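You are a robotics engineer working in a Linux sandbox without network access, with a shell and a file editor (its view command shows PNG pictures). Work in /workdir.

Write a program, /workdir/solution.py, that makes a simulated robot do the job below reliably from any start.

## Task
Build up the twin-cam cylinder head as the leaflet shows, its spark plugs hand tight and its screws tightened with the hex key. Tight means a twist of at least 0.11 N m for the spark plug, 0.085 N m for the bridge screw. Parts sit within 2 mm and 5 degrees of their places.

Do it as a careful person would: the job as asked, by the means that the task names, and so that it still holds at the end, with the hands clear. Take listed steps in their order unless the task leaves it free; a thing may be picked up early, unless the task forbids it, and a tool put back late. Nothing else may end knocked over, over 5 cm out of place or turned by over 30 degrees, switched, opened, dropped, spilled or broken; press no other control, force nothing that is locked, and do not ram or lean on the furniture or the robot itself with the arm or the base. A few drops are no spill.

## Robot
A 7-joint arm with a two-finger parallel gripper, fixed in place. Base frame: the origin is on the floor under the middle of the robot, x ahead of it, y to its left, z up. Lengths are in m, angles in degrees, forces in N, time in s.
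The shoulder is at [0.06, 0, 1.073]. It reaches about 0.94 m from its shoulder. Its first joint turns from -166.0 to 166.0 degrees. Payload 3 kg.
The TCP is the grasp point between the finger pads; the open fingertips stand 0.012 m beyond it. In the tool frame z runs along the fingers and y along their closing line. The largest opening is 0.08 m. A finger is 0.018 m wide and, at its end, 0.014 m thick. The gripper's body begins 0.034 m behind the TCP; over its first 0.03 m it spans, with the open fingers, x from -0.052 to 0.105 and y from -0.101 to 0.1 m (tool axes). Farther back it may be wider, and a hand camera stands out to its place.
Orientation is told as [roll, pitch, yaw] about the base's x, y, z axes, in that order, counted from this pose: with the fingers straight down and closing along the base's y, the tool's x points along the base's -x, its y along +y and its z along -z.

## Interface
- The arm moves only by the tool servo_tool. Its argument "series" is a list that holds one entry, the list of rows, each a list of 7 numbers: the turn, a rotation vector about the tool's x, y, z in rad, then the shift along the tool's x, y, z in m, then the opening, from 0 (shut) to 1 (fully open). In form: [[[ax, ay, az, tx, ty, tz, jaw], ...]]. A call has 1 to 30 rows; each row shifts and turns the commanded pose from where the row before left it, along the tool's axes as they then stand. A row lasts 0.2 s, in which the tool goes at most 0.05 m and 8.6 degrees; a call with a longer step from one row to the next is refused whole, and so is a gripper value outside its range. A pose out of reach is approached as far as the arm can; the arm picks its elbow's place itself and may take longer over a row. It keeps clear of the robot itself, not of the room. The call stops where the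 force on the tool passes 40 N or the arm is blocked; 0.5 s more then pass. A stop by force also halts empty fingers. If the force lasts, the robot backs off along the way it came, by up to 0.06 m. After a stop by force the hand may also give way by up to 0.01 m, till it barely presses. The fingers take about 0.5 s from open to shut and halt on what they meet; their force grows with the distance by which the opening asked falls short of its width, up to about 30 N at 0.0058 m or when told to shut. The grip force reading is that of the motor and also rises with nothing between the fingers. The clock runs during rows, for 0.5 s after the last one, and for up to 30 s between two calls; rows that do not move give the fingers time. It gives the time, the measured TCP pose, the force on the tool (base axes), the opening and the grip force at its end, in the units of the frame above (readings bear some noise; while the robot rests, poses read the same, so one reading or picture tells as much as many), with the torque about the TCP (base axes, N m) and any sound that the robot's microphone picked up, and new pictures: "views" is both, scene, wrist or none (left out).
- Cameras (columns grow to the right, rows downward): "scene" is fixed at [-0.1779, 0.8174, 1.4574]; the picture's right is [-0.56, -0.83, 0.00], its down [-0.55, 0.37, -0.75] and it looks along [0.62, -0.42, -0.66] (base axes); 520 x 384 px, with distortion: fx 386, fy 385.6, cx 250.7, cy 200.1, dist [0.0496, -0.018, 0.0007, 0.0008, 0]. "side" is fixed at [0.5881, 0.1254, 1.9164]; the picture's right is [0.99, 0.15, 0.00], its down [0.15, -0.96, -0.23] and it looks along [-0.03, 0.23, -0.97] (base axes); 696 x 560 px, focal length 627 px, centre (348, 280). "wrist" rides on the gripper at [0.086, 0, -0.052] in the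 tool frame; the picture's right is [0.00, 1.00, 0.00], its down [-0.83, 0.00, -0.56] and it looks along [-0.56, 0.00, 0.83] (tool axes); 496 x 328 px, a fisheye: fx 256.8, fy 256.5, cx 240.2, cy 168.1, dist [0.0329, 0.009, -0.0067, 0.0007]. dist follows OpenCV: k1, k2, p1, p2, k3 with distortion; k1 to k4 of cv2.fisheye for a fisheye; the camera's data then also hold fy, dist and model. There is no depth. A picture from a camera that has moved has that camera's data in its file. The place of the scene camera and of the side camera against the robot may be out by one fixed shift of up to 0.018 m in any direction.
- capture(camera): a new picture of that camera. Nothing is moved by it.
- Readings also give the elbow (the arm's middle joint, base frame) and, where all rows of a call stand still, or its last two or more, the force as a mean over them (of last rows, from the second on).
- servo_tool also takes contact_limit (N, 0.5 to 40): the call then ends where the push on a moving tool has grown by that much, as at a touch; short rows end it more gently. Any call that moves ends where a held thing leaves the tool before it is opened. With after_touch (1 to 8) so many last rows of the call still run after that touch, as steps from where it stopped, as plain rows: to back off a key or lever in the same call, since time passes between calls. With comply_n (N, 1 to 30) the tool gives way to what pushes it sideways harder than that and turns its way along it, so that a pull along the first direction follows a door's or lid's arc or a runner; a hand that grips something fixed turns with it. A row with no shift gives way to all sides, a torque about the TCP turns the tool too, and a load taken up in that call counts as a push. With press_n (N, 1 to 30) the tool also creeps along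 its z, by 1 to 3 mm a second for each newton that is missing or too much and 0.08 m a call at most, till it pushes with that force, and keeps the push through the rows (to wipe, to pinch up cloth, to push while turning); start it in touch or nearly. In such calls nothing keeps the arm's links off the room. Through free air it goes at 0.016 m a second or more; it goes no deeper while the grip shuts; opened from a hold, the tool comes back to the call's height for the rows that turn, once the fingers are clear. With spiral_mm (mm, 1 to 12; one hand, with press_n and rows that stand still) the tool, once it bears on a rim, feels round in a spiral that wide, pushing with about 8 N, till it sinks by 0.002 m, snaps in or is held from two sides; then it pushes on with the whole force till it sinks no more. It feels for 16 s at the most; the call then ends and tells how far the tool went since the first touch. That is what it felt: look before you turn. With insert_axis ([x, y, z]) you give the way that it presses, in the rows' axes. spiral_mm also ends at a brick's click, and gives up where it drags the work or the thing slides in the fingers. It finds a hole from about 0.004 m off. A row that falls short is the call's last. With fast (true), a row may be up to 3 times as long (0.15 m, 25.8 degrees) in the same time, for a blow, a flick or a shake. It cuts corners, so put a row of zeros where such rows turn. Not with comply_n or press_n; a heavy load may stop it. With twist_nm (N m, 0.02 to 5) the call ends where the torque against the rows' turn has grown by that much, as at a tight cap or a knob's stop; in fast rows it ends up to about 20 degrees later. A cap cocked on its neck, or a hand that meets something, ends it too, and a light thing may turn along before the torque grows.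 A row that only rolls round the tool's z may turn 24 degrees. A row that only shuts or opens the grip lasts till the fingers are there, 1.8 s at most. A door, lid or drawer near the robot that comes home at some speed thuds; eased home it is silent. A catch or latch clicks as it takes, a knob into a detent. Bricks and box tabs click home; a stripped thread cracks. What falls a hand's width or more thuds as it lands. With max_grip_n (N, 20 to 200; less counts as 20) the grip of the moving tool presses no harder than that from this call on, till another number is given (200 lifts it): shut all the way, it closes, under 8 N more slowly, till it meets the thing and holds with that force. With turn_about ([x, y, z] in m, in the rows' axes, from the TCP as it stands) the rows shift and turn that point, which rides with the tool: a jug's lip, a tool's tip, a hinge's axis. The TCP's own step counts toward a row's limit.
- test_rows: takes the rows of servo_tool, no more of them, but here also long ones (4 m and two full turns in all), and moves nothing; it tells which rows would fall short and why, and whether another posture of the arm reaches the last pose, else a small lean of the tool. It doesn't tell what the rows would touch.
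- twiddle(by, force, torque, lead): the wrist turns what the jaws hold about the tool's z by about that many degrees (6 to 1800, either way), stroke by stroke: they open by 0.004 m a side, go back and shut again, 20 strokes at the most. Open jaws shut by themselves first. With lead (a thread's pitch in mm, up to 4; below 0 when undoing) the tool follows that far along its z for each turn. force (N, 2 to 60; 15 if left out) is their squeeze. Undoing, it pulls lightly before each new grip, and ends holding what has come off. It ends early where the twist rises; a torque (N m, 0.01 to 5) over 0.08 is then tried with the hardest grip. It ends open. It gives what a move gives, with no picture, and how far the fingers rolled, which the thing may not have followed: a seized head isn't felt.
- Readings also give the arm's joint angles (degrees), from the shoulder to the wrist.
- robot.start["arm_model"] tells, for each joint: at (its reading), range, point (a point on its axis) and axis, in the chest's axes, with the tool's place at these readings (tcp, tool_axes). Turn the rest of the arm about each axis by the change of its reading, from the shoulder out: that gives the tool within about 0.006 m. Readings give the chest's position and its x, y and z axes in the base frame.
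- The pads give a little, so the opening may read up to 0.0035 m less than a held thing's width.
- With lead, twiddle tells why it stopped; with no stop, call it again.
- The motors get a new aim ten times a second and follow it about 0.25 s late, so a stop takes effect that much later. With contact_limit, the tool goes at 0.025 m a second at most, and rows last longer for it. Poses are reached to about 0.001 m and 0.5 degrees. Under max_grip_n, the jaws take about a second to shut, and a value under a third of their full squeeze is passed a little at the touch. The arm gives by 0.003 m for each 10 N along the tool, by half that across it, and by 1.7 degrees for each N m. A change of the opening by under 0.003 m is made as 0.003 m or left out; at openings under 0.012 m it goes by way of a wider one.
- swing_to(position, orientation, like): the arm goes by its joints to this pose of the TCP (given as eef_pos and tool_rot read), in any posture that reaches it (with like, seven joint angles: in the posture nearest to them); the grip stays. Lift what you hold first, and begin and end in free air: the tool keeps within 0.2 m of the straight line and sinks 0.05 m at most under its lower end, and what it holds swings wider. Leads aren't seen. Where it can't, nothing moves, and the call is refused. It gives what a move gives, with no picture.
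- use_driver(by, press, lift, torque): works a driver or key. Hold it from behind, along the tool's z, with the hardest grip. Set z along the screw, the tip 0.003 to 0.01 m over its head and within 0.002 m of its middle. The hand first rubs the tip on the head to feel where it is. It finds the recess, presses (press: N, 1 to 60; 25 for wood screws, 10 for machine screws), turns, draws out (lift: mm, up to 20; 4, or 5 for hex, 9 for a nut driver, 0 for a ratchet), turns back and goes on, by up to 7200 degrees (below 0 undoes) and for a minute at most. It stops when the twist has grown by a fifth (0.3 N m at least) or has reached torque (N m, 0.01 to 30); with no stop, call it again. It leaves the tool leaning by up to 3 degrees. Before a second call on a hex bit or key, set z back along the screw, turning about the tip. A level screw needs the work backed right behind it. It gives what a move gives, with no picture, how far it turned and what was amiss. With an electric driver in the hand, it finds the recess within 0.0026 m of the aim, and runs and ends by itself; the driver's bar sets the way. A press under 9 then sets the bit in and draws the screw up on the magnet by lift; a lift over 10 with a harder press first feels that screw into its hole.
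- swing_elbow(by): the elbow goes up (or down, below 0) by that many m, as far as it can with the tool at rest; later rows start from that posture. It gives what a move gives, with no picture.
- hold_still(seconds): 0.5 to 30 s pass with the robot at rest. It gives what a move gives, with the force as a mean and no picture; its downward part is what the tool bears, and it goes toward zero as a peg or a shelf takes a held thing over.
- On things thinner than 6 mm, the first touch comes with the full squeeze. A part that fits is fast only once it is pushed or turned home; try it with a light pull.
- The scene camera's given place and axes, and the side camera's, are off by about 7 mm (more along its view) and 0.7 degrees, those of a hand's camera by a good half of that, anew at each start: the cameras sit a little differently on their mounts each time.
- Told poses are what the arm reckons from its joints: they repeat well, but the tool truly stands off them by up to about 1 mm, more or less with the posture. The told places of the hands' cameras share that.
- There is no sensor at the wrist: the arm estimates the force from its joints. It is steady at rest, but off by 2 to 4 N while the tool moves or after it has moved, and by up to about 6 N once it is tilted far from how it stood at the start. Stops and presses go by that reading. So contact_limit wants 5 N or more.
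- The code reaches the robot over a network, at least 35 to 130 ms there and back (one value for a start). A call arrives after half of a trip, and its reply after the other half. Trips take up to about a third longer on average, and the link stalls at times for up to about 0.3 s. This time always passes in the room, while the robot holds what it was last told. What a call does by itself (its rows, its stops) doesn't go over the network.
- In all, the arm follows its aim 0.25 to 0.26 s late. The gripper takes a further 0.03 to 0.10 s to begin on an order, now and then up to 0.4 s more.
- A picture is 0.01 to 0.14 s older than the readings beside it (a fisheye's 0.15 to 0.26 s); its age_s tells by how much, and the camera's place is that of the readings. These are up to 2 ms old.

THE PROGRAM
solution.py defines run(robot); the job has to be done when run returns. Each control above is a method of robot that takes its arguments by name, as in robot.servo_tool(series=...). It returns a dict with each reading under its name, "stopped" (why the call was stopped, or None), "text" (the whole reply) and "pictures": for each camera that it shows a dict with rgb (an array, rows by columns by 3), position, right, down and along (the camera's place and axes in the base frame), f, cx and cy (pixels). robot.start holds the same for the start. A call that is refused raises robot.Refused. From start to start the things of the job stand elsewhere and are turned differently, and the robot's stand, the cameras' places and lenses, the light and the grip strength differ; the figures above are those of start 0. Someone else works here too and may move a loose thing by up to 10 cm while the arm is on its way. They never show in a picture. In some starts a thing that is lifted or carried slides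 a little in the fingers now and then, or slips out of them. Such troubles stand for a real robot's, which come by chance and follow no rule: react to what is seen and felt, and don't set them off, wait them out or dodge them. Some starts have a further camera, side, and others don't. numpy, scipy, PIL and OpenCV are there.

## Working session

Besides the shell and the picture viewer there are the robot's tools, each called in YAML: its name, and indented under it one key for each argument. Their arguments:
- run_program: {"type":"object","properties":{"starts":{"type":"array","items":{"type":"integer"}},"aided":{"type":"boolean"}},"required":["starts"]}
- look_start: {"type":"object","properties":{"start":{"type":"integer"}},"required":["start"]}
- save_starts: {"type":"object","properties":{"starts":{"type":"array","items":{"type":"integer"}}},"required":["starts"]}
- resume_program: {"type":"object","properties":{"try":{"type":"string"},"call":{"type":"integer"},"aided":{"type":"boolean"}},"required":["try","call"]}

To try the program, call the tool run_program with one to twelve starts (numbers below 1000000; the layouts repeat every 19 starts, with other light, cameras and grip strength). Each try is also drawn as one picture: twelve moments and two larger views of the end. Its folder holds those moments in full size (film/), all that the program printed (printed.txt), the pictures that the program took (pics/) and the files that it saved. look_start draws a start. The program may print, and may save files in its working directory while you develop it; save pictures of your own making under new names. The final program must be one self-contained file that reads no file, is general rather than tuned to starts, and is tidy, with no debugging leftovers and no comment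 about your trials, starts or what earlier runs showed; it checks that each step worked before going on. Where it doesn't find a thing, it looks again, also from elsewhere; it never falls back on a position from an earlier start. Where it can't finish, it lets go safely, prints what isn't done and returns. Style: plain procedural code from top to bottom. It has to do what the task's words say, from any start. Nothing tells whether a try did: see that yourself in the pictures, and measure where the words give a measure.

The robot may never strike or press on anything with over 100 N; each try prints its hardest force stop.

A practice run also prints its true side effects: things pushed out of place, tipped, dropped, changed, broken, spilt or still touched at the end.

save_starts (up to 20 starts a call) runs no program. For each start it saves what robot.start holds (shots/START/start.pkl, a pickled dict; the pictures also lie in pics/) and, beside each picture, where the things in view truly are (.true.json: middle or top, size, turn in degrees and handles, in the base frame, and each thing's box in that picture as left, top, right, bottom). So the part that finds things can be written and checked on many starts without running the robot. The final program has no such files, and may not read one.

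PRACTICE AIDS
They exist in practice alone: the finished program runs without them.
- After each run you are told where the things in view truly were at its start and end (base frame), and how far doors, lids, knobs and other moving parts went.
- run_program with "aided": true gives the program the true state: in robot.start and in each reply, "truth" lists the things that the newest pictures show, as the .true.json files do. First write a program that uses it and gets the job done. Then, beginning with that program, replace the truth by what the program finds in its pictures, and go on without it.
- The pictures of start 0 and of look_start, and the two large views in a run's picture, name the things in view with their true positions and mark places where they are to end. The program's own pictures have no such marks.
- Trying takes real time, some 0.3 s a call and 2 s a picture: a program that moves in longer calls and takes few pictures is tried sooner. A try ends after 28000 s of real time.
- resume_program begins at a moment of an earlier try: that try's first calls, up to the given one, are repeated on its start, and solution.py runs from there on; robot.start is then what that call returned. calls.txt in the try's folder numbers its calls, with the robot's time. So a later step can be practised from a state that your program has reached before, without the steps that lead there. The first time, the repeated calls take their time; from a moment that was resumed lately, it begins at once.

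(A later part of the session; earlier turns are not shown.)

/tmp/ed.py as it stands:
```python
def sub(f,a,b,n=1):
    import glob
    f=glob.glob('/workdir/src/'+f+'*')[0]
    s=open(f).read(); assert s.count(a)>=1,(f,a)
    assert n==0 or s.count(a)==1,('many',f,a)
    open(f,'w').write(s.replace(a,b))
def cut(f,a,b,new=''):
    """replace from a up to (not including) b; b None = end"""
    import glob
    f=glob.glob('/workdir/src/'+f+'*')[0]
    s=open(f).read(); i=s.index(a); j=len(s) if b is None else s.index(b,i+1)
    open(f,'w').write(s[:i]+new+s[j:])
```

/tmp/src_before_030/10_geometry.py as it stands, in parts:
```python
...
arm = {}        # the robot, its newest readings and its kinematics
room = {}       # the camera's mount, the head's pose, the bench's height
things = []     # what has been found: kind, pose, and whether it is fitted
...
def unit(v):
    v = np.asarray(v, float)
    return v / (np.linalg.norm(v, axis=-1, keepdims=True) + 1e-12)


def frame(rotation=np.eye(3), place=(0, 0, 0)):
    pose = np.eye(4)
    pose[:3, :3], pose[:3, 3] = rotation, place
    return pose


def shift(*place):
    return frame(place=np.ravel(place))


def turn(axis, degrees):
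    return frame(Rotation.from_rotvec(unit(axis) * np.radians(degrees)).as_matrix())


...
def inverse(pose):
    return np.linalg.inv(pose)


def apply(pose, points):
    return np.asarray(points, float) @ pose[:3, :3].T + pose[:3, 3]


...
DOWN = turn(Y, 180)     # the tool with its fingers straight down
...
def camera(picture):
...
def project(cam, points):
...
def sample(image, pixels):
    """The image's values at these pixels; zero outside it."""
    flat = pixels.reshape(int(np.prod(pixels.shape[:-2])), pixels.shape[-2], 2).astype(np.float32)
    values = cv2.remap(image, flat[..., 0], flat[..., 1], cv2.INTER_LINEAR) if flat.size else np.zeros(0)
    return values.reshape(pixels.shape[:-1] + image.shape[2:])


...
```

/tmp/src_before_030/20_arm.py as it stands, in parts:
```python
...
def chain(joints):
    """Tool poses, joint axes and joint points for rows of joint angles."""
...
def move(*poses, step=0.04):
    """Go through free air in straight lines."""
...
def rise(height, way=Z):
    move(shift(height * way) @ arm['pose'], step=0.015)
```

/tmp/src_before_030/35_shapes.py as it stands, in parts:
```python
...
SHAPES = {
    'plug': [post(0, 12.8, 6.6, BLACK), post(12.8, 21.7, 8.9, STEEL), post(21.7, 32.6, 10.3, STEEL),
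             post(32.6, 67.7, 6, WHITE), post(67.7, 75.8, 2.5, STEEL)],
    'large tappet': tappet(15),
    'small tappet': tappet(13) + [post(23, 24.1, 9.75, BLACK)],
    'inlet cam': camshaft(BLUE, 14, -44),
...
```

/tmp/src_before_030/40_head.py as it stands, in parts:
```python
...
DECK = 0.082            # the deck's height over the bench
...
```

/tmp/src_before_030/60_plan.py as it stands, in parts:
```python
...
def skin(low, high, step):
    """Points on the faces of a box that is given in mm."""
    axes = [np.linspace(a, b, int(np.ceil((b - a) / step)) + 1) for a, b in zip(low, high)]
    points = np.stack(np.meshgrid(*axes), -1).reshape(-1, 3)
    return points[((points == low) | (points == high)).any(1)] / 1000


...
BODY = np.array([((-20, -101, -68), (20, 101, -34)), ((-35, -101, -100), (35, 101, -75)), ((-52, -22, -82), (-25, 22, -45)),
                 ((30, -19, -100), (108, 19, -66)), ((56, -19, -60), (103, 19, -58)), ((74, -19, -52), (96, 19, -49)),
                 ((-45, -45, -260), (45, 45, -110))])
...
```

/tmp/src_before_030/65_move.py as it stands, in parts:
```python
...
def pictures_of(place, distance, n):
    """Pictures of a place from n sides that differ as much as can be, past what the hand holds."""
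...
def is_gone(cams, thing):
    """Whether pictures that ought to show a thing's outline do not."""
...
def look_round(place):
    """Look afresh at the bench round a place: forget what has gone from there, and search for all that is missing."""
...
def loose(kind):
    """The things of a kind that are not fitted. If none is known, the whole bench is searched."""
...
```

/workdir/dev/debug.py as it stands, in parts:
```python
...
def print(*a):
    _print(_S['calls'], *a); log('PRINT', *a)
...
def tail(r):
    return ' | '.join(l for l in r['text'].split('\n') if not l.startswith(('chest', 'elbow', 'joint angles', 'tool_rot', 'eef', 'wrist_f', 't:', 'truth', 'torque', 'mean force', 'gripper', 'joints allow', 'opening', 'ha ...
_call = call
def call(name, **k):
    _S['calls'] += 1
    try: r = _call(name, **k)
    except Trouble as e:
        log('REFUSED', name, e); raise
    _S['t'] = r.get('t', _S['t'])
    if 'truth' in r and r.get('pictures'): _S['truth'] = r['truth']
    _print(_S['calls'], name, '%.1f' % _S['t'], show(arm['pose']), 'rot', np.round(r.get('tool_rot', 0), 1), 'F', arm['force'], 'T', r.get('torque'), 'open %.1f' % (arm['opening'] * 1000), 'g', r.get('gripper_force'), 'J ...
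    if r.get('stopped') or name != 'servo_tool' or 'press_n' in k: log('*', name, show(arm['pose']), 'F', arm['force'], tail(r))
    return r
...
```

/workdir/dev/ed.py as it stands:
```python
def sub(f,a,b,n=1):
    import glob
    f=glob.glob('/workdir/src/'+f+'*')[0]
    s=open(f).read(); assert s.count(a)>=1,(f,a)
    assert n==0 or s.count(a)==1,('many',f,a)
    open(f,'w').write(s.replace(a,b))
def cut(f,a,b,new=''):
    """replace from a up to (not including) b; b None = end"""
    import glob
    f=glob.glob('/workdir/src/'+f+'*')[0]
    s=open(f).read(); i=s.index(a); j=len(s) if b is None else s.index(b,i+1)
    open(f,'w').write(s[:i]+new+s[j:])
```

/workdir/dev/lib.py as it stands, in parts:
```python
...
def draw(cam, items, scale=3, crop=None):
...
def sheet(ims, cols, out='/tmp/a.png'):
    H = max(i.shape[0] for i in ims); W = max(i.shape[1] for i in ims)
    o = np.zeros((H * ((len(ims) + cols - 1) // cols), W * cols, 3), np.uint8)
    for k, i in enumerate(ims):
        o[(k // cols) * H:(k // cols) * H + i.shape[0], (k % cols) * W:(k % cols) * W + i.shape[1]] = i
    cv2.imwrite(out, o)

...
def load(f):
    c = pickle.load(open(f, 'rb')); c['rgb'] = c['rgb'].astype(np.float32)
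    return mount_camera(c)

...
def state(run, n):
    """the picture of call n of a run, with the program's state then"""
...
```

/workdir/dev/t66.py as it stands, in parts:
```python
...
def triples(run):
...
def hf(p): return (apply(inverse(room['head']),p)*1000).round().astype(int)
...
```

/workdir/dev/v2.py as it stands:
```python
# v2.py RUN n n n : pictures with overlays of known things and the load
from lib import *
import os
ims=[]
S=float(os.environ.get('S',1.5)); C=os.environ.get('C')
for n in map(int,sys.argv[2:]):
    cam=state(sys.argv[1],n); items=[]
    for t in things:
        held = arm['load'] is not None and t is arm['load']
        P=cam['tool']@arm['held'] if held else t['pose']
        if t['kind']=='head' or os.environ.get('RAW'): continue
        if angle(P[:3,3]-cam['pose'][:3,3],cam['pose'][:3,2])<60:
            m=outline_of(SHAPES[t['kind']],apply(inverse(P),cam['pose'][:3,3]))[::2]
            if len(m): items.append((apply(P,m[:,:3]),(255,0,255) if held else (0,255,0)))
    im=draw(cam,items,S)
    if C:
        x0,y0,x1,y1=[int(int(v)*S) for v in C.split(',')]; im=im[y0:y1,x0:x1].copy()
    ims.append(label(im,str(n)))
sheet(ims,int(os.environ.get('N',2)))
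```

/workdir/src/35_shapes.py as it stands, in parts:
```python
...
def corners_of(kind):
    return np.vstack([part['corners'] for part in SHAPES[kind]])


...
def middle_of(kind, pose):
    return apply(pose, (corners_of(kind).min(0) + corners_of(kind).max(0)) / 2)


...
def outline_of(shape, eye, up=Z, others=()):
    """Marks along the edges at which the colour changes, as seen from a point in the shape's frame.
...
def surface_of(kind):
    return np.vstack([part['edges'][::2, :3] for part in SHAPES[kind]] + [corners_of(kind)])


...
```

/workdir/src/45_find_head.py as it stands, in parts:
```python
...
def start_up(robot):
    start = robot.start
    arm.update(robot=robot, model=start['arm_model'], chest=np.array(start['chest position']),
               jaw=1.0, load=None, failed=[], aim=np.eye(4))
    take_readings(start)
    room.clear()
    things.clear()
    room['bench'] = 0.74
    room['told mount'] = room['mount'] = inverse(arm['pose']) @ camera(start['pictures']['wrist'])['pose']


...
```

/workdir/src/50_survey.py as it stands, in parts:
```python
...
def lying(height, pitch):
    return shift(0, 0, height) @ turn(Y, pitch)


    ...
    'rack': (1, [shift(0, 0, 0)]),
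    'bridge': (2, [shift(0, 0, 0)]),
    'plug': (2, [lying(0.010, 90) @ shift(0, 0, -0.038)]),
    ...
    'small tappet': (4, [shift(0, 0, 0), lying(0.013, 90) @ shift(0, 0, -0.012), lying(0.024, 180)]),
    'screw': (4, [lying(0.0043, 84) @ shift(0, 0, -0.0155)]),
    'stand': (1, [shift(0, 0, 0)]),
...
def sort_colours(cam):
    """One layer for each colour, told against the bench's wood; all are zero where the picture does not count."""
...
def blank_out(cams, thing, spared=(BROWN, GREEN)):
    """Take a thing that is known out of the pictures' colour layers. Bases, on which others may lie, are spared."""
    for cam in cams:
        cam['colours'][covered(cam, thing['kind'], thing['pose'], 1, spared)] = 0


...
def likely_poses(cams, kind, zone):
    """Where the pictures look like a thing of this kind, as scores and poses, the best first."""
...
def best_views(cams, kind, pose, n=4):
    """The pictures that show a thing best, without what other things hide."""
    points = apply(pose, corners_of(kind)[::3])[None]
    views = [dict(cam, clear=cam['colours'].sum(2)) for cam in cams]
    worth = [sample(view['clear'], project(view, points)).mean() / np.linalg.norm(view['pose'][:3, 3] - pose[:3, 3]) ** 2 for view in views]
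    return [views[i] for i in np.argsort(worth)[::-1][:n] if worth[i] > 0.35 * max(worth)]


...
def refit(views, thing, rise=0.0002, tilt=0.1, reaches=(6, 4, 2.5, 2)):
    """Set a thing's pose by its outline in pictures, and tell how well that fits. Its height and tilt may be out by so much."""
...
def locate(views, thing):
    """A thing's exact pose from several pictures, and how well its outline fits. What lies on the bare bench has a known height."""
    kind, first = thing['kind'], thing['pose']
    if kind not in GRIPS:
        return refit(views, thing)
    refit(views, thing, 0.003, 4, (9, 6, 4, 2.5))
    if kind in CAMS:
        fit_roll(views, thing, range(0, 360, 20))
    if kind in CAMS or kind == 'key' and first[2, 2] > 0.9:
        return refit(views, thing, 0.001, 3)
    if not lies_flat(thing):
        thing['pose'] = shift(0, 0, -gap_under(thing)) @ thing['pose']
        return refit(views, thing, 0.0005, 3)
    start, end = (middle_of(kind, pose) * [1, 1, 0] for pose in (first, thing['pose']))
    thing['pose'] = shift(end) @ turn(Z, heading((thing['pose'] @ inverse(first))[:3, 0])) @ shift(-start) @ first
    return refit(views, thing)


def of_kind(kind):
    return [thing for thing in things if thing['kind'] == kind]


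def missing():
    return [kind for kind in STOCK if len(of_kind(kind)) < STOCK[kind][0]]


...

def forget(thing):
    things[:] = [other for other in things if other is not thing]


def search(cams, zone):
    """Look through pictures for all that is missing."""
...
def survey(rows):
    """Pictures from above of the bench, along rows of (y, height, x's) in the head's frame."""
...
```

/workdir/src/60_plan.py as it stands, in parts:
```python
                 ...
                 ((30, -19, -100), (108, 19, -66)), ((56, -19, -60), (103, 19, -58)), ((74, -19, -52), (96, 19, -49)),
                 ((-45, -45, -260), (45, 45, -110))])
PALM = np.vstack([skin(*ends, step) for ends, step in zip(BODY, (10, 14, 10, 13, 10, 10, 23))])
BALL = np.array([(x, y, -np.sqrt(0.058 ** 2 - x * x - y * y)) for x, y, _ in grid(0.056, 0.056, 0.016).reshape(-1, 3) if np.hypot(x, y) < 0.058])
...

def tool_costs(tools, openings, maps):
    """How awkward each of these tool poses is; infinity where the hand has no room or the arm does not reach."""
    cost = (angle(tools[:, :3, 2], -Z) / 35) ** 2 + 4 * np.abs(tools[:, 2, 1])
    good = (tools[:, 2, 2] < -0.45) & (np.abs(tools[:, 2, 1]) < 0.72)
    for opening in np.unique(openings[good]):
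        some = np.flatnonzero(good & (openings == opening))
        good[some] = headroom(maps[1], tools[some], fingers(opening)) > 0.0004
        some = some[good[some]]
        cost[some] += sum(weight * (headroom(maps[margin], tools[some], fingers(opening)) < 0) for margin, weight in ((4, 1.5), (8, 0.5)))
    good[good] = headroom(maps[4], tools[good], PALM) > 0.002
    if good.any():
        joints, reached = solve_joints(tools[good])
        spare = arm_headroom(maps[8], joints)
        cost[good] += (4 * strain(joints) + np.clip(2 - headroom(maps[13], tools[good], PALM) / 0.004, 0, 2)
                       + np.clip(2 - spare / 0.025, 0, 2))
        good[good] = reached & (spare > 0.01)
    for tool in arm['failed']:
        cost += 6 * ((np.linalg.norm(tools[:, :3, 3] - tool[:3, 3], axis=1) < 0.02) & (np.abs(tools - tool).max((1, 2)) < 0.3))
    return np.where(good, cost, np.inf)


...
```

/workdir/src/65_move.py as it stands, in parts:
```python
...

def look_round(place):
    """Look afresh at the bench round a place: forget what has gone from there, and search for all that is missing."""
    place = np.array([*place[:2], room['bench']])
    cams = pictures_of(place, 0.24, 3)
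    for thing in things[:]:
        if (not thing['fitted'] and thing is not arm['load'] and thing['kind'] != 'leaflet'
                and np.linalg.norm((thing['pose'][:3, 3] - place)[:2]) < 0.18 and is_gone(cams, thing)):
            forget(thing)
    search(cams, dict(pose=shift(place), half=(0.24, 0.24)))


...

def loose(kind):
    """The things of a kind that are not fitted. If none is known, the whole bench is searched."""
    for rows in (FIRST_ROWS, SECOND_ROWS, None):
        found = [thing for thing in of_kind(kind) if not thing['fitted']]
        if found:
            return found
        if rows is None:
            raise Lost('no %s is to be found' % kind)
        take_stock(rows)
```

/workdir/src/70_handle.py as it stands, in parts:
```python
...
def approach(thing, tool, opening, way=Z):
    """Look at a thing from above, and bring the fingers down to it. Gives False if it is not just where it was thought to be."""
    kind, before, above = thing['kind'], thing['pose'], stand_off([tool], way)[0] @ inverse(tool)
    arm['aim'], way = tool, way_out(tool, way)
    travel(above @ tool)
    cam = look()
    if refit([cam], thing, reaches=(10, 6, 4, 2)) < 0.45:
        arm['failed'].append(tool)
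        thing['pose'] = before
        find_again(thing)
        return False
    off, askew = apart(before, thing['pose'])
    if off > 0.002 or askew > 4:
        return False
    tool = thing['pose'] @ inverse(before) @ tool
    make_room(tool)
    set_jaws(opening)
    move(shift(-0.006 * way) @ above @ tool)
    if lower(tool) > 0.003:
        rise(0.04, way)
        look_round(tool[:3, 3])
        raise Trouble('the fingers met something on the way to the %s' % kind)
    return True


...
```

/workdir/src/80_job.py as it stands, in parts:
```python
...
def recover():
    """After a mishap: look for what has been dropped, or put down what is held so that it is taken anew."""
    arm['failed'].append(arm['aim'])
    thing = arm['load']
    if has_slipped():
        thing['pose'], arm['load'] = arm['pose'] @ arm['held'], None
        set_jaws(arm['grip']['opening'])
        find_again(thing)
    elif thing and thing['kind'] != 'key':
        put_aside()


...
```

View /tmp/a.png

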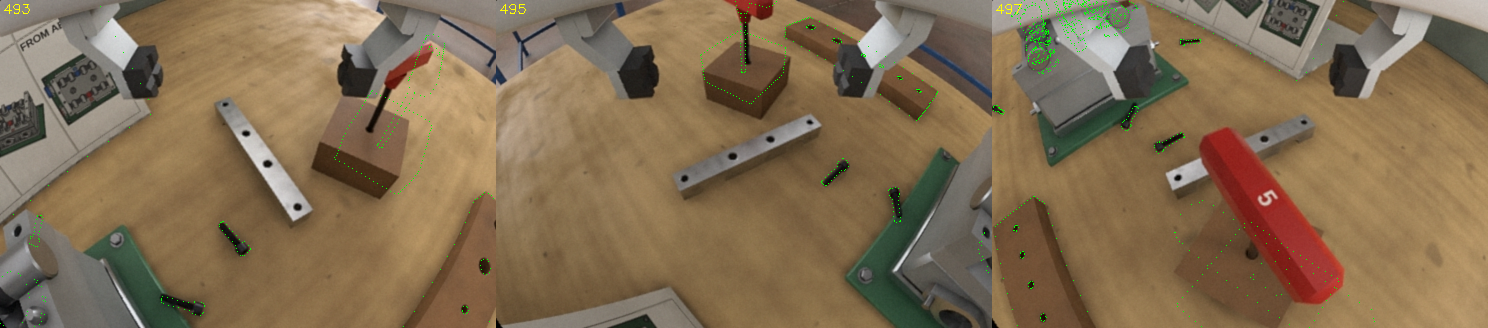

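```bash
cd /workdir/dev; export OMP_NUM_THREADS=1; python3 - <<'E'
from lib import *
run='028_start23/'
ns=sorted(int(f[-8:-4]) for f in glob.glob('/workdir/runs/'+run+'c0*.pkl'))
out=[]
for n in ns[8:]:
    if n>497: break
    cam=state(run,n)
    if not of_kind('stand'): continue
    t=of_kind('stand')[0]; px=project(cam,apply(t['pose'],corners_of('stand')))
    v=sample(cam['clear'],px[None]).mean()
    if v>0.4: out.append(n)
print(out)
E
grep -i "stand\|side effect" ../runs/028_start23/*.txt | grep -v "^../runs/028_start23/\(log\|all\)" | head; ls ../runs/028_start23 | grep -v pkl
```

```text
[87, 95, 97, 102, 202, 420, 442, 444, 455, 479, 485, 493, 495, 497]
../runs/028_start23/printed.txt:730 Not done: the key is not known to be back in its stand
all.txt
calls.txt
film
film.png
log.txt
pics
printed.txt
solution.py
```

```bash
cd /workdir/dev; export OMP_NUM_THREADS=1; S=1 N=3 python3 v2.py 028_start23/ 102 202 420 455 479 485
```

```text
(no output)
```

View /tmp/a.png

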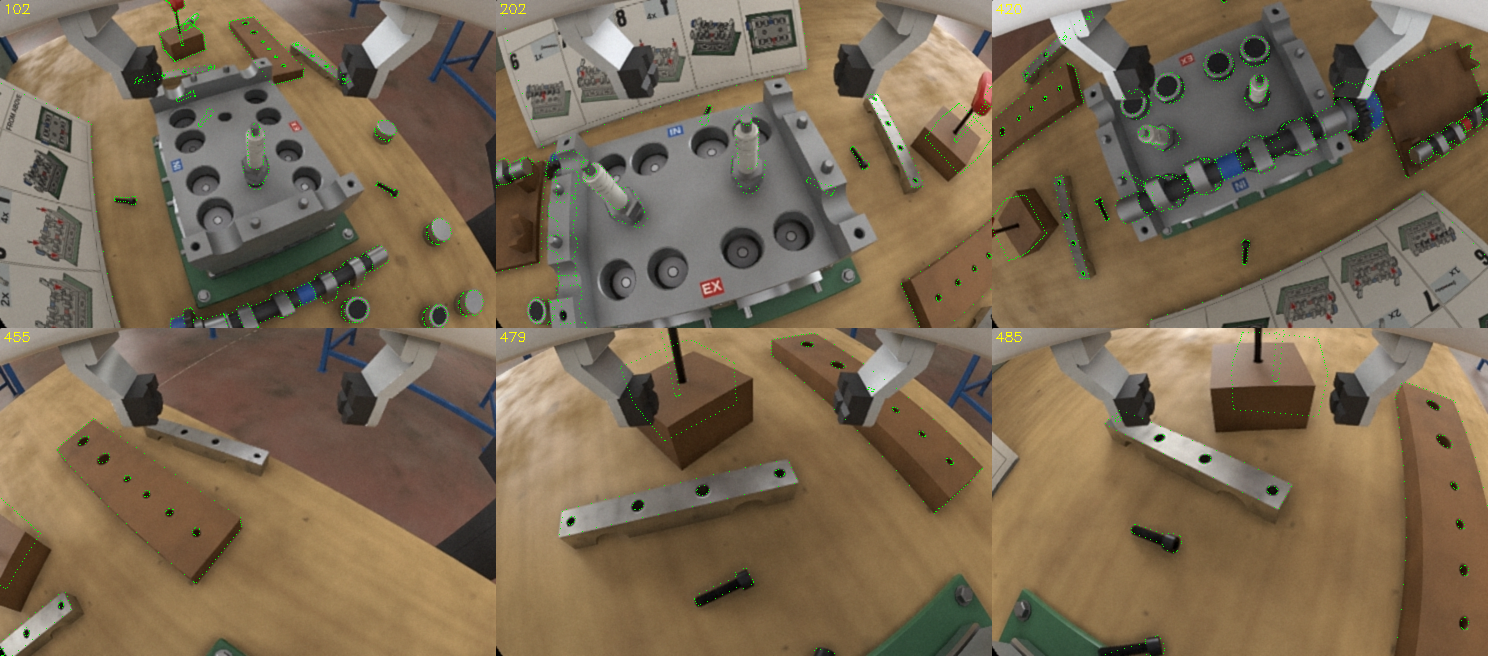

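```bash
cd /workdir/dev; W=190 ./lg 028_start23 102 146; awk '$1>=110 && $1<=130' ../runs/028_start23/all.txt | cut -c1-250 | sed 's/servo_tool//; s/ T \[[^]]*\]//'
```

```text
 102 273 refit -> 0.8289 plug<-42.4 0.5 -5.0|0 0 1> [cam97 cam99 cam102] TRUE-me [-0.9 -0.4 -0.7] tilt 0 me 0.2
 102 273 refit -> 0.8305 plug<-42.4 0.4 -5.0|0 0 1> [cam97 cam99 cam102] TRUE-me [-0.9 -0.4 -0.7] tilt 0 me 0.2
 102 273 refit -> 0.8109 plug<-42.5 0.5 -4.9|0 0 1> [cam97 cam99 cam102] TRUE-me [-0.9 -0.4 -0.8] tilt 0 me 0.3
 102 273 refit -> 0.8312 plug<-42.4 0.4 -5.0|0 0 1> [cam97 cam99 cam102] TRUE-me [-0.9 -0.4 -0.7] tilt 0 me 0.2
 102 273 refit -> 0.7752 plug<-42.4 0.2 -4.7|0 0 1> [cam97 cam99 cam102] TRUE-me [-0.9 -0.3 -0.9] tilt 0 me 0.1
 102 273 refit -> 0.8312 plug<-42.4 0.4 -5.0|0 0 1> [cam97 cam99 cam102] TRUE-me [-0.9 -0.4 -0.7] tilt 0 me 0.2
 102 273 second_look -> True 
 102 273 tighten_plug plug<-42.4 0.4 -5.0|0 0 1> <-42.0 0.0 -12.0|0 0 1>
 105 283 lower -> 0.0002303 <-41.9 -0.1 52.2|0.01 0 -1> off [ 0. -0.2 0.2]
 106 343 * twiddle <-42.0 1.0 48.5|0 0 -1> fingers rolled: 1080.0 | strokes: 7
 107 405 * twiddle <-42.1 0.6 46.3|0 0.01 -1> fingers rolled: 735.0 | strokes: 7 | stopped: the twist at the wrist rose to the torque asked for
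 110 409 refit -> 0.8116 plug<-41.8 0.3 -11.4|0 0 1> [cam110] TRUE-me [-1.5 -0.3 -0.3] tilt 0 me 0.1
 110 409 sits -> True 
 110 409 tighten_plug -> True 
 110 409 forget plug<-41.8 0.3 -11.4|0 0 1>
 110 409 install plug <42.0 0.0 -12.0|0 0 1> 0.006 0.006
 110 409 best_pick -> {cost=inf} 
 110 409 best_pick -> {cost=24.06 thing=plug<429.1 -19.8 -71.8|0.81 -0.58 0> number=233 tool=<463.6 -46.4 -65.4|0.67 0.11 -0.73> way=[ 0.566 -0.565 1. ]} 
 110 409 approach plug<429.1 -19.8 -71.8|0.81 -0.58 0> <463.6 -46.4 -65.4|0.67 0.11 -0.73> 0.058 [ 0.566 -0.565 1. ]
 112 419 refit -> 0.875 plug<429.0 -19.6 -71.8|0.81 -0.59 0> [cam112] TRUE-me [-0.1 1.2 0. ] tilt 90 me 90.0
 113 420 * swing_elbow <499.8 -46.1 -21.5|0.67 0.11 -0.73> out of reach, approached as far as the arm can: row 1
 117 425 lower -> 0.04061 <494.3 -46.2 -24.8|0.66 0.10 -0.74> off [ 22.1 -21.8 40.6]
 119 427 PRINT Trying again: the arm did not get there: None
 119 427 recover
 119 427 best_pick -> {cost=inf} 
 119 427 best_pick -> {cost=30.03 thing=plug<429.0 -19.6 -71.8|0.81 -0.59 0> number=233 tool=<463.3 -46.4 -65.4|0.67 0.10 -0.73> way=[ 0.566 -0.565 1. ]} 
 119 427 approach plug<429.0 -19.6 -71.8|0.81 -0.59 0> <463.3 -46.4 -65.4|0.67 0.10 -0.73> 0.058 [ 0.566 -0.565 1. ]
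 121 434 refit -> 0.8961 plug<429.1 -19.2 -71.8|0.81 -0.59 0> [cam121] TRUE-me [-0.1 1. 0. ] tilt 90 me 90.0
 122 434 * swing_elbow <498.3 -46.0 -20.0|0.68 0.11 -0.73> out of reach, approached as far as the arm can: row 1
 126 439 lower -> 0.03721 <493.2 -46.7 -28.2|0.67 0.10 -0.74> off [ 20.8 -21.5 37.2]
 128 441 PRINT Trying again: the arm did not get there: None
 128 441 recover
 128 441 best_pick -> {cost=inf} 
 128 441 best_pick -> {cost=36.03 thing=plug<429.1 -19.2 -71.8|0.81 -0.59 0> number=233 tool=<463.3 -46.2 -65.4|0.67 0.10 -0.73> way=[ 0.566 -0.565 1. ]} 
 128 441 approach plug<429.1 -19.2 -71.8|0.81 -0.59 0> <463.3 -46.2 -65.4|0.67 0.10 -0.73> 0.058 [ 0.566 -0.565 1. ]
 130 449 refit -> 0.863 plug<428.8 -19.4 -71.8|0.81 -0.59 0> [cam130] TRUE-me [0. 0.9 0. ] tilt 90 me 90.0
 131 450 * swing_elbow <499.5 -46.5 -20.4|0.67 0.10 -0.73> out of reach, approached as far as the arm can: row 1
 135 455 lower -> 0.0331 <489.2 -46.7 -32.3|0.67 0.11 -0.73> off [ 18. -18.7 33.1]
 137 457 PRINT Trying again: the arm did not get there: None
 137 457 recover
 137 457 best_pick -> {cost=inf} 
 137 457 best_pick -> {cost=42.04 thing=plug<428.8 -19.4 -71.8|0.81 -0.59 0> number=233 tool=<463.2 -46.1 -65.4|0.67 0.11 -0.73> way=[ 0.566 -0.565 1. ]} 
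 137 457 approach plug<428.8 -19.4 -71.8|0.81 -0.59 0> <463.2 -46.1 -65.4|0.67 0.11 -0.73> 0.058 [ 0.566 -0.565 1. ]
 139 465 refit -> 0.8919 plug<428.7 -18.9 -71.8|0.81 -0.59 0> [cam139] TRUE-me [0.2 0.6 0. ] tilt 90 me 90.0
 140 466 * swing_elbow <499.3 -46.0 -20.3|0.68 0.11 -0.73> out of reach, approached as far as the arm can: row 1
 144 473 lower -> -0.0003116 <463.8 -45.5 -65.7|0.67 0.10 -0.73> off [ 0.7 -0.3 -0.3]
 145 475 grasp -> None grip(use 1 w 51) n233 open 20.2
110  409.3 <-42.1 0.5 96.3|-0.00 0.01 -1.00> rot [ 0.  -0.5 48.3] F [ 0.   0.3 -1.5] open 79.6 g 0.1 J [ 27  14  -4 125   2  41 -28] {'views': 'wrist'} 4 
111  418.3 <499.9 -46.3 -21.9|0.67 0.11 -0.73> rot [  0.2  42.8 144.5] F [-4.3  0.9  0.2] open 79.6 g 0.1 J [ -10   83   -6   36  -30   24 -130] {} 22 
112  419.2 <499.8 -46.1 -21.4|0.67 0.11 -0.73> rot [  0.1  42.8 144.5] F [-3.8  1.3  0.1] open 79.6 g 0.0 J [ -10   83   -6   36  -30   24 -130] {'views': 'wrist'} 2 
113 swing_elbow 420.1 <499.8 -46.1 -21.5|0.67 0.11 -0.73> rot [  0.1  42.8 144.5] F [-3.7  1.1  0.1] open 79.6 g 0.0 J [ -10   83   -6   36  -30   24 -130] {'by': 0.2}  out of reach, approached as far as the arm can: row 1
114  421.5 <499.8 -46.1 -21.5|0.67 0.11 -0.73> rot [  0.1  42.8 144.5] F [-3.8  1.2 -0.1] open 57.6 g 0.0 J [ -10   83   -6   36  -30   24 -130] {} 3 
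115  422.3 <495.4 -46.2 -23.3|0.66 0.11 -0.74> rot [ -0.6  42.3 143.4] F [-1.9 -1.3  5.4] open 57.6 g 0.1 J [ -10   81   -7   40  -30   23 -128] {} 1 
116  423.4 <494.2 -46.2 -24.6|0.66 0.11 -0.74> rot [ -0.9  42.3 143.2] F [-3.7 -0.4  3.3] open 57.6 g 0.0 J [ -10   80   -7   41  -30   22 -128] {'contact_limit': 6} 18 stopped in row 3: force changed by as much as was
117  424.6 <494.3 -46.2 -24.8|0.66 0.10 -0.74> rot [ -0.5  42.3 143.2] F [-4.7  1.2  1. ] open 57.6 g 0.0 J [ -10   81   -7   41  -30   23 -128] {'contact_limit': 6} 17 stopped in row 3: force changed by as much as was
118  425.9 <509.4 -47.1 -4.4|0.68 0.10 -0.73> rot [  0.3  43.2 144.2] F [-4.5 -0.8  0. ] open 57.6 g 0.0 J [  -8   87  -15   28  -14   28 -137] {} 4 out of reach, approached as far as the arm can: row 3 (row 3: the arm
119  426.6 <509.9 -47.5 -2.6|0.68 0.10 -0.73> rot [  0.3  43.2 144.2] F [-4.1 -0.5 -0.3] open 57.6 g 0.1 J [  -8   90  -16   22  -12   31 -139] {} 2 out of reach, approached as far as the arm can: row 1 (row 1: the ar
120  432.0 <498.3 -46.2 -20.3|0.68 0.11 -0.73> rot [ -0.1  43.1 143.8] F [-3.4 -0.9  2.1] open 57.6 g 0.2 J [  -6   82  -16   40  -17   22 -133] {} 3 
121  433.5 <498.3 -46.0 -20.0|0.68 0.11 -0.73> rot [ -0.2  43.2 143.8] F [-3.4 -1.1  1.8] open 79.6 g 0.0 J [  -6   82  -16   40  -17   22 -133] {'views': 'wrist'} 4 
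122 swing_elbow 434.4 <498.3 -46.0 -20.0|0.68 0.11 -0.73> rot [ -0.2  43.2 143.8] F [-3.4 -1.   1.9] open 79.6 g 0.1 J [  -6   82  -16   40  -17   22 -133] {'by': 0.2}  out of reach, approached as far as the arm can: row 1
123  435.8 <498.3 -46.0 -20.0|0.68 0.11 -0.73> rot [ -0.2  43.2 143.8] F [-3.4 -1.1  1.7] open 57.6 g 0.1 J [  -6   82  -16   40  -17   22 -133] {} 3 
124  436.6 <495.4 -46.5 -26.1|0.67 0.10 -0.74> rot [  0.   42.6 143.4] F [-4.3 -1.4  2.6] open 57.6 g 0.2 J [  -5   82  -16   41  -17   22 -132] {} 1 
125  437.7 <493.5 -46.0 -27.2|0.66 0.10 -0.74> rot [ -0.2  42.1 143.1] F [-3.5 -1.3  0.2] open 57.6 g 0.0 J [  -5   82  -16   41  -17   22 -132] {'contact_limit': 6} 17 stopped in row 3: force changed by as much as wa
126  438.8 <493.2 -46.7 -28.2|0.67 0.10 -0.74> rot [ -0.3  42.5 143.3] F [-4.7  0.5  0.1] open 57.6 g 0.1 J [  -5   81  -16   42  -17   21 -132] {'contact_limit': 6} 17 stopped in row 3: force changed by as much as wa
127  440.0 <509.0 -47.8 -7.4|0.68 0.10 -0.73> rot [  0.   43.3 143.5] F [-4.4 -0.7  0.5] open 57.6 g 0.0 J [  -8   87  -15   29  -15   27 -136] {} 4 out of reach, approached as far as the arm can: row 3 (row 3: the arm
128  440.8 <508.9 -47.1 -6.4|0.68 0.10 -0.73> rot [  0.   43.3 143.6] F [-4.2 -0.7  0.9] open 57.6 g 0.1 J [  -9   89  -14   24  -15   30 -137] {} 2 out of reach, approached as far as the arm can: row 1 (row 1: the ar
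129  446.7 <500.0 -46.7 -19.6|0.67 0.10 -0.73> rot [  0.   42.9 143.6] F [-4.6  0.4  0.5] open 57.6 g 0.1 J [  -6   83  -16   38  -17   23 -133] {} 3 
130  449.0 <499.5 -46.5 -20.4|0.67 0.10 -0.73> rot [  0.   42.9 143.5] F [-4.9 -0.2  0.4] open 79.6 g 0.1 J [  -6   83  -16   38  -17   23 -133] {'views': 'wrist'} 4 
```

```bash
cd /workdir/dev; export OMP_NUM_THREADS=1; cat > t67.py <<'E'
from lib import *
import re
def pose_at(run,n):
    l=[x for x in open('/workdir/runs/%s/all.txt'%run) if x.startswith('%d '%n)][0]
    p=np.array(re.search(r'<([^|]*)\|',l)[1].split(),float)/1000; r=np.array(re.search(r'rot \[([^]]*)\]',l)[1].split(),float); j=np.array(re.search(r'J \[([^]]*)\]',l)[1].split(),float)
    return frame(Rotation.from_euler('xyz',r,degrees=True).as_matrix(),apply(room['head'],p))@DOWN, j
if __name__=='__main__':
  cam=state('028_start23/',112)
  for n in (112,116,117,126,135,144):
    T,j=pose_at('028_start23',n)
    _,axes,points=chain(j[None])
    for k in ('key','stand'):
        t=of_kind(k)[0]; P=apply(t['pose'],surface_of(k)); q=apply(inverse(T),P)*1000
        d=np.linalg.norm(np.maximum(0,np.maximum(BODY[None,:,0]-q[:,None],q[:,None]-BODY[None,:,1])),axis=2)
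        i,b=np.unravel_index(d.argmin(),d.shape)
        w=P-points[0,5]; u=unit(points[0,3]-points[0,5]); i2=np.linalg.norm(w,axis=1).argmin()
        print(n,k,'body',b,d.min().round(),q[i].round(),'| wrist dist',(1000*np.linalg.norm(w,axis=1).min()).round(),'back,aside,up',(1000*np.array([w[i2]@u,w[i2]@axes[0,5],w[i2]@np.cross(u,axes[0,5])])).round(),'wrist in tool',(1000*apply(inverse(T),points[0,5])).round())
E
python3 t67.py; ls ../runs/028_start23/film
```

```text
112 key body 1 11.0 [ -43.  -67. -107.] | wrist dist 136.0 back,aside,up [-71. 104. -30.] wrist in tool [ -55.   62. -210.]
112 stand body 2 41.0 [-91. -37. -56.] | wrist dist 167.0 back,aside,up [-83. 128.  47.] wrist in tool [ -55.   62. -210.]
116 key body 1 6.0 [ -40.  -66. -104.] | wrist dist 145.0 back,aside,up [-74. 111. -36.] wrist in tool [ -46.   72. -211.]
116 stand body 2 36.0 [-85. -35. -54.] | wrist dist 176.0 back,aside,up [-89. 136.  40.] wrist in tool [ -46.   72. -211.]
117 key body 1 7.0 [ -40.  -65. -105.] | wrist dist 142.0 back,aside,up [-73. 103. -47.] wrist in tool [ -56.   74. -203.]
117 stand body 2 36.0 [-85. -34. -54.] | wrist dist 167.0 back,aside,up [-89. 128.  29.] wrist in tool [ -56.   74. -203.]
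126 key body 1 6.0 [ -38.  -68. -105.] | wrist dist 129.0 back,aside,up [-75.  96. -30.] wrist in tool [ -56.   59. -212.]
126 stand body 2 33.0 [-82. -35. -56.] | wrist dist 160.0 back,aside,up [-91. 117.  48.] wrist in tool [ -56.   59. -212.]
135 key body 1 4.0 [ -35.  -67. -104.] | wrist dist 133.0 back,aside,up [-76.  95. -44.] wrist in tool [ -56.   64. -209.]
135 stand body 2 27.0 [-76. -35. -57.] | wrist dist 159.0 back,aside,up [-95. 116.  33.] wrist in tool [ -56.   64. -209.]
144 key body 6 7.0 [ -33.  -52. -169.] | wrist dist 133.0 back,aside,up [-78.  63. -83.] wrist in tool [ -44.   74. -209.]
144 stand body 2 6.0 [-51. -28. -80.] | wrist dist 144.0 back,aside,up [-105.   91.  -11.] wrist in tool [ -44.   74. -209.]
00_0s.png
01_39s.png
02_84s.png
03_161s.png
04_238s.png
05_450s.png
06_660s.png
07_944s.png
08_1311s.png
09_1535s.png
10_1794s.png
11_2017s.png
```

```bash
cd /workdir/runs/028_start23/film; python3 -c "
import cv2
im=cv2.imread('05_450s.png'); print(im.shape)
cv2.imwrite('/tmp/a.png',cv2.resize(im,None,fx=1.5,fy=1.5,interpolation=cv2.INTER_CUBIC))"
```

```text
(400, 640, 3)
```

View /tmp/a.png

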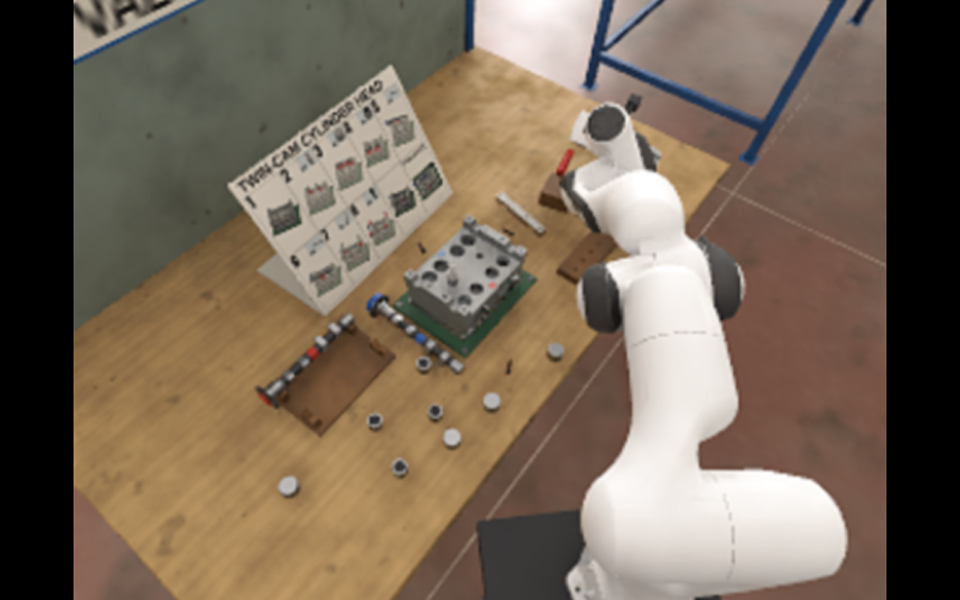

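```bash
cd /workdir/dev; export OMP_NUM_THREADS=1; cat > t68.py <<'E'
from lib import *
ims=[]
for s in map(int,sys.argv[1:]):
    st=pickle.load(open('/workdir/shots/%d/start.pkl'%s,'rb'))
    T=frame(Rotation.from_euler('xyz',st['tool_rot'],degrees=True).as_matrix(),st['eef_pos'])@DOWN
    for name in ('scene','side'):
        if name not in st['pictures']: continue
        cam=camera(st['pictures'][name]); S=4
        im=cv2.resize(cam['rgb'].astype(np.uint8)[:,:,::-1],None,fx=S,fy=S,interpolation=cv2.INTER_CUBIC)
        for lo,hi in BODY:
            c=np.array([(x,y,z) for x in (lo[0],hi[0]) for y in (lo[1],hi[1]) for z in (lo[2],hi[2])])/1000
            p=((project(cam,apply(T,c))+.5)*S).astype(int)
            for a in range(8):
                for b in (1,2,4):
                    if not a&b: cv2.line(im,tuple(p[a]),tuple(p[a|b]),(0,255,0),1)
        q=((project(cam,apply(T,[(0,.11,-.13),(0,-.11,-.13),(0,0,-.12)]))+.5)*S).astype(int)
        cv2.putText(im,'+y',tuple(q[0]),0,.5,(0,0,255)); cv2.putText(im,'-y',tuple(q[1]),0,.5,(0,0,255))
        im=np.pad(im,((250,250),(250,250),(0,0))); x,y=q[2]
        if 0<x<im.shape[1]-500 and 0<y<im.shape[0]-500: ims.append(im[y+20:y+480,x+20:x+480].copy())
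sheet(ims[:6],3)
E
python3 t68.py 0 1 2 3 4 5 6
```

```text
(no output)
```

View /tmp/a.png

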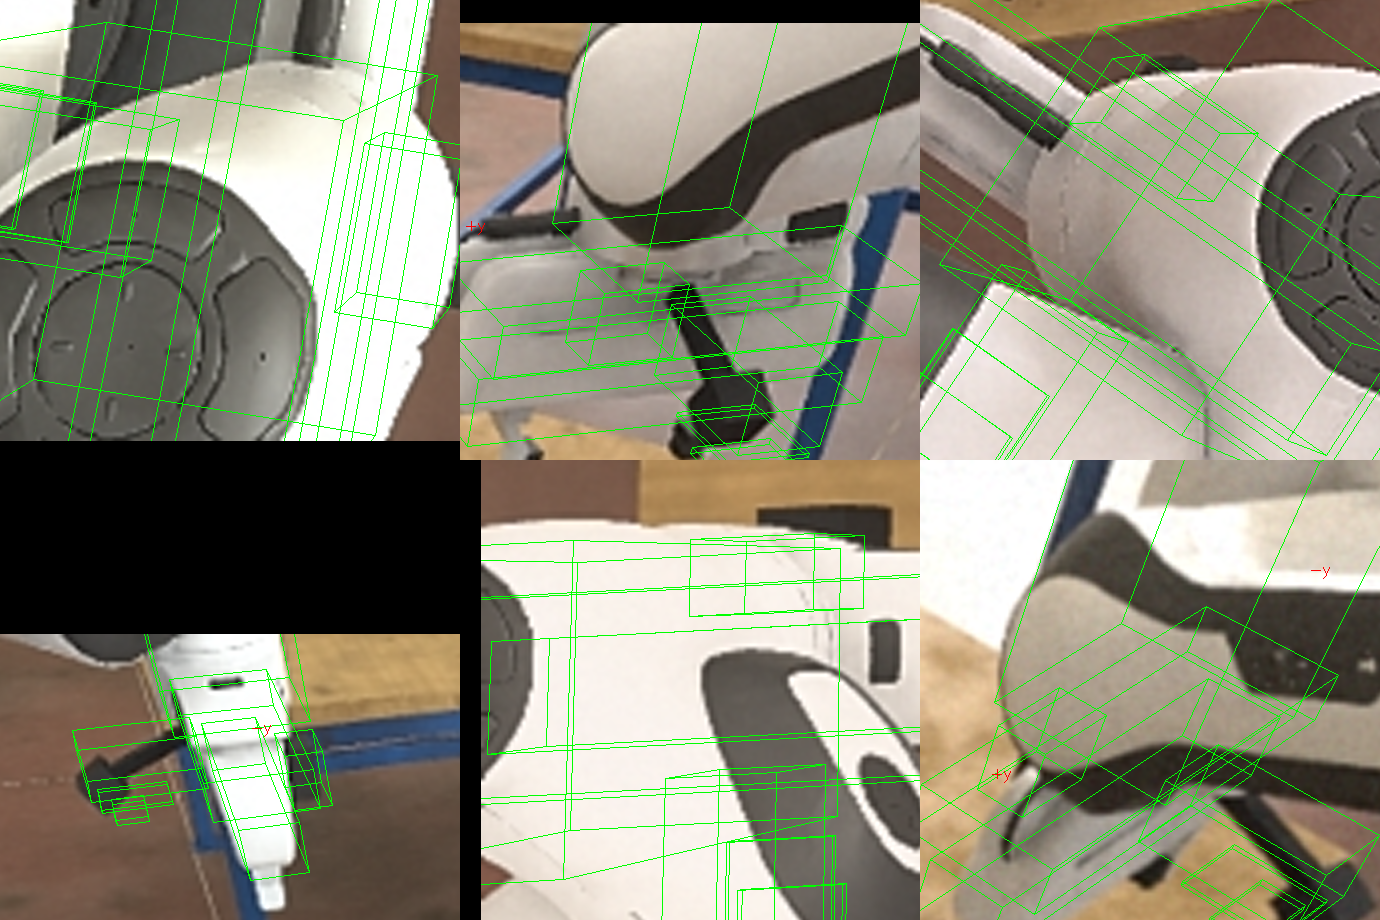

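```bash
cd /workdir/dev; export OMP_NUM_THREADS=1; python3 - <<'E'
from ed import *
sub('60',"""                 ((-45, -45, -260), (45, 45, -110))])
PALM = np.vstack([skin(*ends, step) for ends, step in zip(BODY, (10, 14, 10, 13, 10, 10, 23))])""",
"""                 ((-42, -101, -165), (42, 45, -103)), ((-20, 45, -130), (20, 101, -103)), ((-45, -45, -260), (45, 45, -170))])
PALM = np.vstack([skin(*ends, step) for ends, step in zip(BODY, (10, 14, 10, 13, 10, 10, 19, 19, 23))])""")
sub('60',"""    for tool in arm['failed']:
        cost += 6 * ((np.linalg.norm(tools[:, :3, 3] - tool[:3, 3], axis=1) < 0.02) & (np.abs(tools - tool).max((1, 2)) < 0.3))
    return np.where(good, cost, np.inf)
""","""    return np.where(good & (times_among(tools, arm['blocked']) < 2), cost + 6 * times_among(tools, arm['failed']), np.inf)
""")
sub('60',"def tool_costs(",'''def times_among(tools, tried):
    """For each of these tool poses, how many of the tried ones are much the same."""
    return sum((np.linalg.norm(tools[:, :3, 3] - tool[:3, 3], axis=1) < 0.02) & (np.abs(tools - tool).max((1, 2)) < 0.3) for tool in tried)


def tool_costs(''')
sub('45',"failed=[], aim","failed=[], blocked=[], aim")
sub('70',"""        rise(0.04, way)
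        look_round(tool[:3, 3])
""","""        arm['blocked'].append(tool)
        move(above @ tool, step=0.015)
        look_round(tool[:3, 3])
""")
sub('80',"""    forget(thing)
    things.append(dict(thing, pose=seat, fitted=True))
""","""    forget(thing)
    things.append(dict(thing, pose=seat, fitted=True))
    arm.update(failed=[], blocked=[])
""")
cut('65',"def look_round(","def loose(",'''def look_round(place, doubted=None):
    """Look afresh at the bench round a place: forget what has gone from there, and search for all that is missing."""
    below = np.array([*place[:2], room['bench']])
    cams = pictures_of(below, 0.24 + np.clip(place[2] - room['bench'] - 0.02, 0, 0.06), 3)
    gone = [thing for thing in things if thing is doubted or (
        not thing['fitted'] and thing is not arm['load'] and thing['kind'] != 'leaflet'
        and np.linalg.norm((thing['pose'][:3, 3] - below)[:2]) < 0.18 and is_gone(cams, thing))]
    for thing in gone:
        forget(thing)
    search(cams, dict(pose=shift(below), half=(0.24, 0.24)))
    for thing in gone:
        if thing['kind'] in missing():
            x, y, _ = apply(inverse(room['head']), middle_of(thing['kind'], thing['pose']))
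            cams = survey([(np.clip(y + aside, -0.25, 0.15), 0.28, x + aside * np.array([-1, 1])) for aside in (-0.09, 0.09)])
            search(cams, dict(pose=room['head'] @ shift(x, y, -DECK), half=(0.3, 0.3)))


def find_again(thing):
    """A thing may not be where it was thought to be: look for it near there."""
    look_round(middle_of(thing['kind'], thing['pose']), thing)


''')
sub('80',"""        thing['pose'], arm['load'] = arm['pose'] @ arm['held'], None
""","""        pose = arm['pose'] @ arm['held']
        thing['pose'], arm['load'] = shift(0, 0, room['bench'] - middle_of(thing['kind'], pose)[2]) @ pose, None
""")
# resting poses
sub('50',"""    'screw': (4, [lying(0.0043, 84) @ shift(0, 0, -0.0155)]),""","""    'screw': (4, [lying(0.0043, 84) @ shift(0, 0, -0.0155), lying(0.0306, 180)]),""")
sub('50',"""    'bridge': (2, [shift(0, 0, 0)]),""","""    'bridge': (2, [shift(0, 0, 0), lying(0.009, 90) @ shift(0, 0, -0.009)]),""")
sub('50',"""        return refit(views, thing)
    refit(views, thing, 0.003""","""        return refit(views, thing)
    if kind == 'bridge':        # it may have fallen on any of its four sides
        sides = [first @ shift(0, 0, 0.009) @ turn(Y, roll) @ shift(0, 0, -0.009) for roll in range(0, 360, 90)]
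        first = thing['pose'] = max(sides, key=lambda pose: refit(views, dict(thing, pose=pose), reaches=(9, 6, 4, 2)))
    refit(views, thing, 0.003""")
E
cat > t69.py <<'E'
from t66 import *
# which side does a bridge lie on
def test(run,t,place):
    cams=[state(run+'/',n) for n in t]
    known=[x for x in of_kind('bridge') if not x['fitted'] and x is not arm['load']]
    things[:]=[x for x in things if not any(x is k for k in known)]
    for c in cams: sort_colours(c)
    for x in things:
        if x is not arm['load']: blank_out(cams,x)
    for score,pose in likely_poses(cams,'bridge',dict(pose=shift(*place[:2],room['bench']),half=(.24,.24)))[:2]:
        if score<0.62: break
        v=best_views(cams,'bridge',pose)
        sides=[pose@shift(0,0,.009)@turn(Y,r)@shift(0,0,-.009) for r in range(0,360,90)]
        sides.sort(key=lambda p:-p[2,2])
        print(run,t[0],hf(middle_of('bridge',pose)),'z%.0f'%pose[2,2],'%.2f'%score,len(v),[round(refit(v,dict(kind='bridge',pose=p),reaches=(9,6,4,2)),2) for p in sides],flush=True)
for run in sys.argv[1:]:
    for t,place in triples(run)[:8]: test(run,t,place)
E
(python3 t69.py 029_start24 028_start23 > /tmp/o1 &  python3 t69.py 028_start28 028_start35 028_start36 027_start2> /tmp/o2; wait); cat /tmp/o1 /tmp/o2 | sed 's/np.float64//g'
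```

```text
029_start24 64 [342 -63 -73] z1 0.77 3 [(0.99), (0.49), (0.5), (0.78)]
029_start24 64 [241  30 -73] z0 0.74 3 [(0.54), (0.79), (0.62), (0.52)]
029_start24 89 [341 -62 -73] z1 0.78 3 [(1.0), (0.53), (0.56), (0.79)]
029_start24 89 [220   4 -73] z0 0.75 3 [(0.7), (0.9), (0.74), (0.66)]
029_start24 138 [224 -10 -73] z0 0.74 3 [(0.51), (0.78), (0.6), (0.51)]
029_start24 138 [227 -12 -73] z1 0.69 3 [(0.51), (0.6), (0.78), (0.51)]
029_start24 166 [224 -10 -73] z0 0.73 3 [(0.52), (0.72), (0.58), (0.51)]
029_start24 166 [220 -10 -73] z1 0.69 3 [(0.52), (0.72), (0.58), (0.5)]
029_start24 181 [211 -18 -73] z1 0.74 3 [(0.78), (0.49), (0.49), (0.91)]
029_start24 181 [215 -18 -73] z0 0.66 3 [(0.79), (0.49), (0.49), (0.9)]
028_start23 56 [ 175 -216  -73] z1 0.77 3 [(0.92), (0.49), (0.47), (0.78)]
028_start23 56 [ 175 -216  -73] z0 0.67 3 [(0.92), (0.47), (0.49), (0.78)]
028_start23 154 [-417  -59  -73] z1 0.62 3 [(0.1), (0.17), (0.1), (0.12)]
028_start23 450 [ 251 -225  -73] z1 0.77 3 [(0.97), (0.52), (0.53), (0.82)]
028_start23 450 [ 251 -225  -73] z0 0.66 3 [(0.97), (0.53), (0.52), (0.82)]
028_start23 493 [250  75 -73] z1 0.69 3 [(0.92), (0.44), (0.45), (0.72)]
028_start28 130 [172  22 -73] z1 0.67 2 [(0.99), (0.49), (0.45), (0.77)]
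028_start28 130 [178 -23 -73] z1 0.64 2 [(0.53), (0.33), (0.34), (0.47)]
028_start28 525 [217  33 -73] z1 0.75 3 [(1.0), (0.48), (0.48), (0.78)]
028_start28 525 [217  33 -73] z0 0.66 3 [(1.0), (0.48), (0.48), (0.78)]
028_start35 63 [245 -23 -73] z1 0.78 2 [(0.87), (0.6), (0.6), (0.75)]
028_start35 63 [154 136 -73] z1 0.74 3 [(0.99), (0.53), (0.55), (0.84)]
028_start35 209 [246 -21 -73] z1 0.76 3 [(0.94), (0.51), (0.51), (0.75)]
028_start35 209 [210 -11 -73] z1 0.66 2 [(0.48), (0.36), (0.35), (0.37)]
028_start35 432 [153 126 -73] z1 0.76 3 [(0.99), (0.49), (0.47), (0.77)]
028_start35 432 [153 126 -73] z0 0.67 3 [(0.99), (0.47), (0.49), (0.77)]
028_start35 446 [154 107 -73] z1 0.76 3 [(1.0), (0.47), (0.47), (0.77)]
028_start35 446 [152 109 -73] z0 0.66 3 [(1.0), (0.47), (0.47), (0.77)]
028_start36 69 [250  16 -73] z1 0.67 3 [(0.96), (0.47), (0.5), (0.77)]
028_start36 69 [250  16 -73] z0 0.64 3 [(0.96), (0.47), (0.5), (0.77)]
028_start36 112 [298 -86 -73] z1 0.76 3 [(0.98), (0.49), (0.48), (0.73)]
028_start36 112 [250  14 -73] z1 0.74 3 [(0.96), (0.46), (0.49), (0.79)]
```

```bash
cd /workdir/dev; export OMP_NUM_THREADS=1; cat > t70.py <<'E'
from t66 import *
ims=[]
T=dict((t[0],(t,p)) for t,p in triples('029_start24'))
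for k in (64,181):
    t,place=T[k]; cams=[state('029_start24/',n) for n in t]
    search(cams,dict(pose=shift(*place[:2],room['bench']),half=(.24,.24)))
    b=of_kind('bridge')[-1]; print(b['pose'][:3,:3].round(2),hf(b['pose'][:3,3]))
    for c in cams:
        m=outline_of(SHAPES['bridge'],apply(inverse(b['pose']),c['pose'][:3,3]),b['pose'][2,:3])[::2]
        ims.append(draw(c,[(apply(b['pose'],m[:,:3]),(0,255,0))],2.5,(440,380)))
sheet(ims,3)
E
python3 t70.py
```

```text
[[-0.   -0.22 -0.98]
 [-0.   -0.98  0.22]
 [-1.    0.   -0.  ]] [248  37 -73]
[[ 0.88  0.48 -0.  ]
 [ 0.48 -0.88  0.  ]
 [-0.   -0.   -1.  ]] [213 -18 -64]
```

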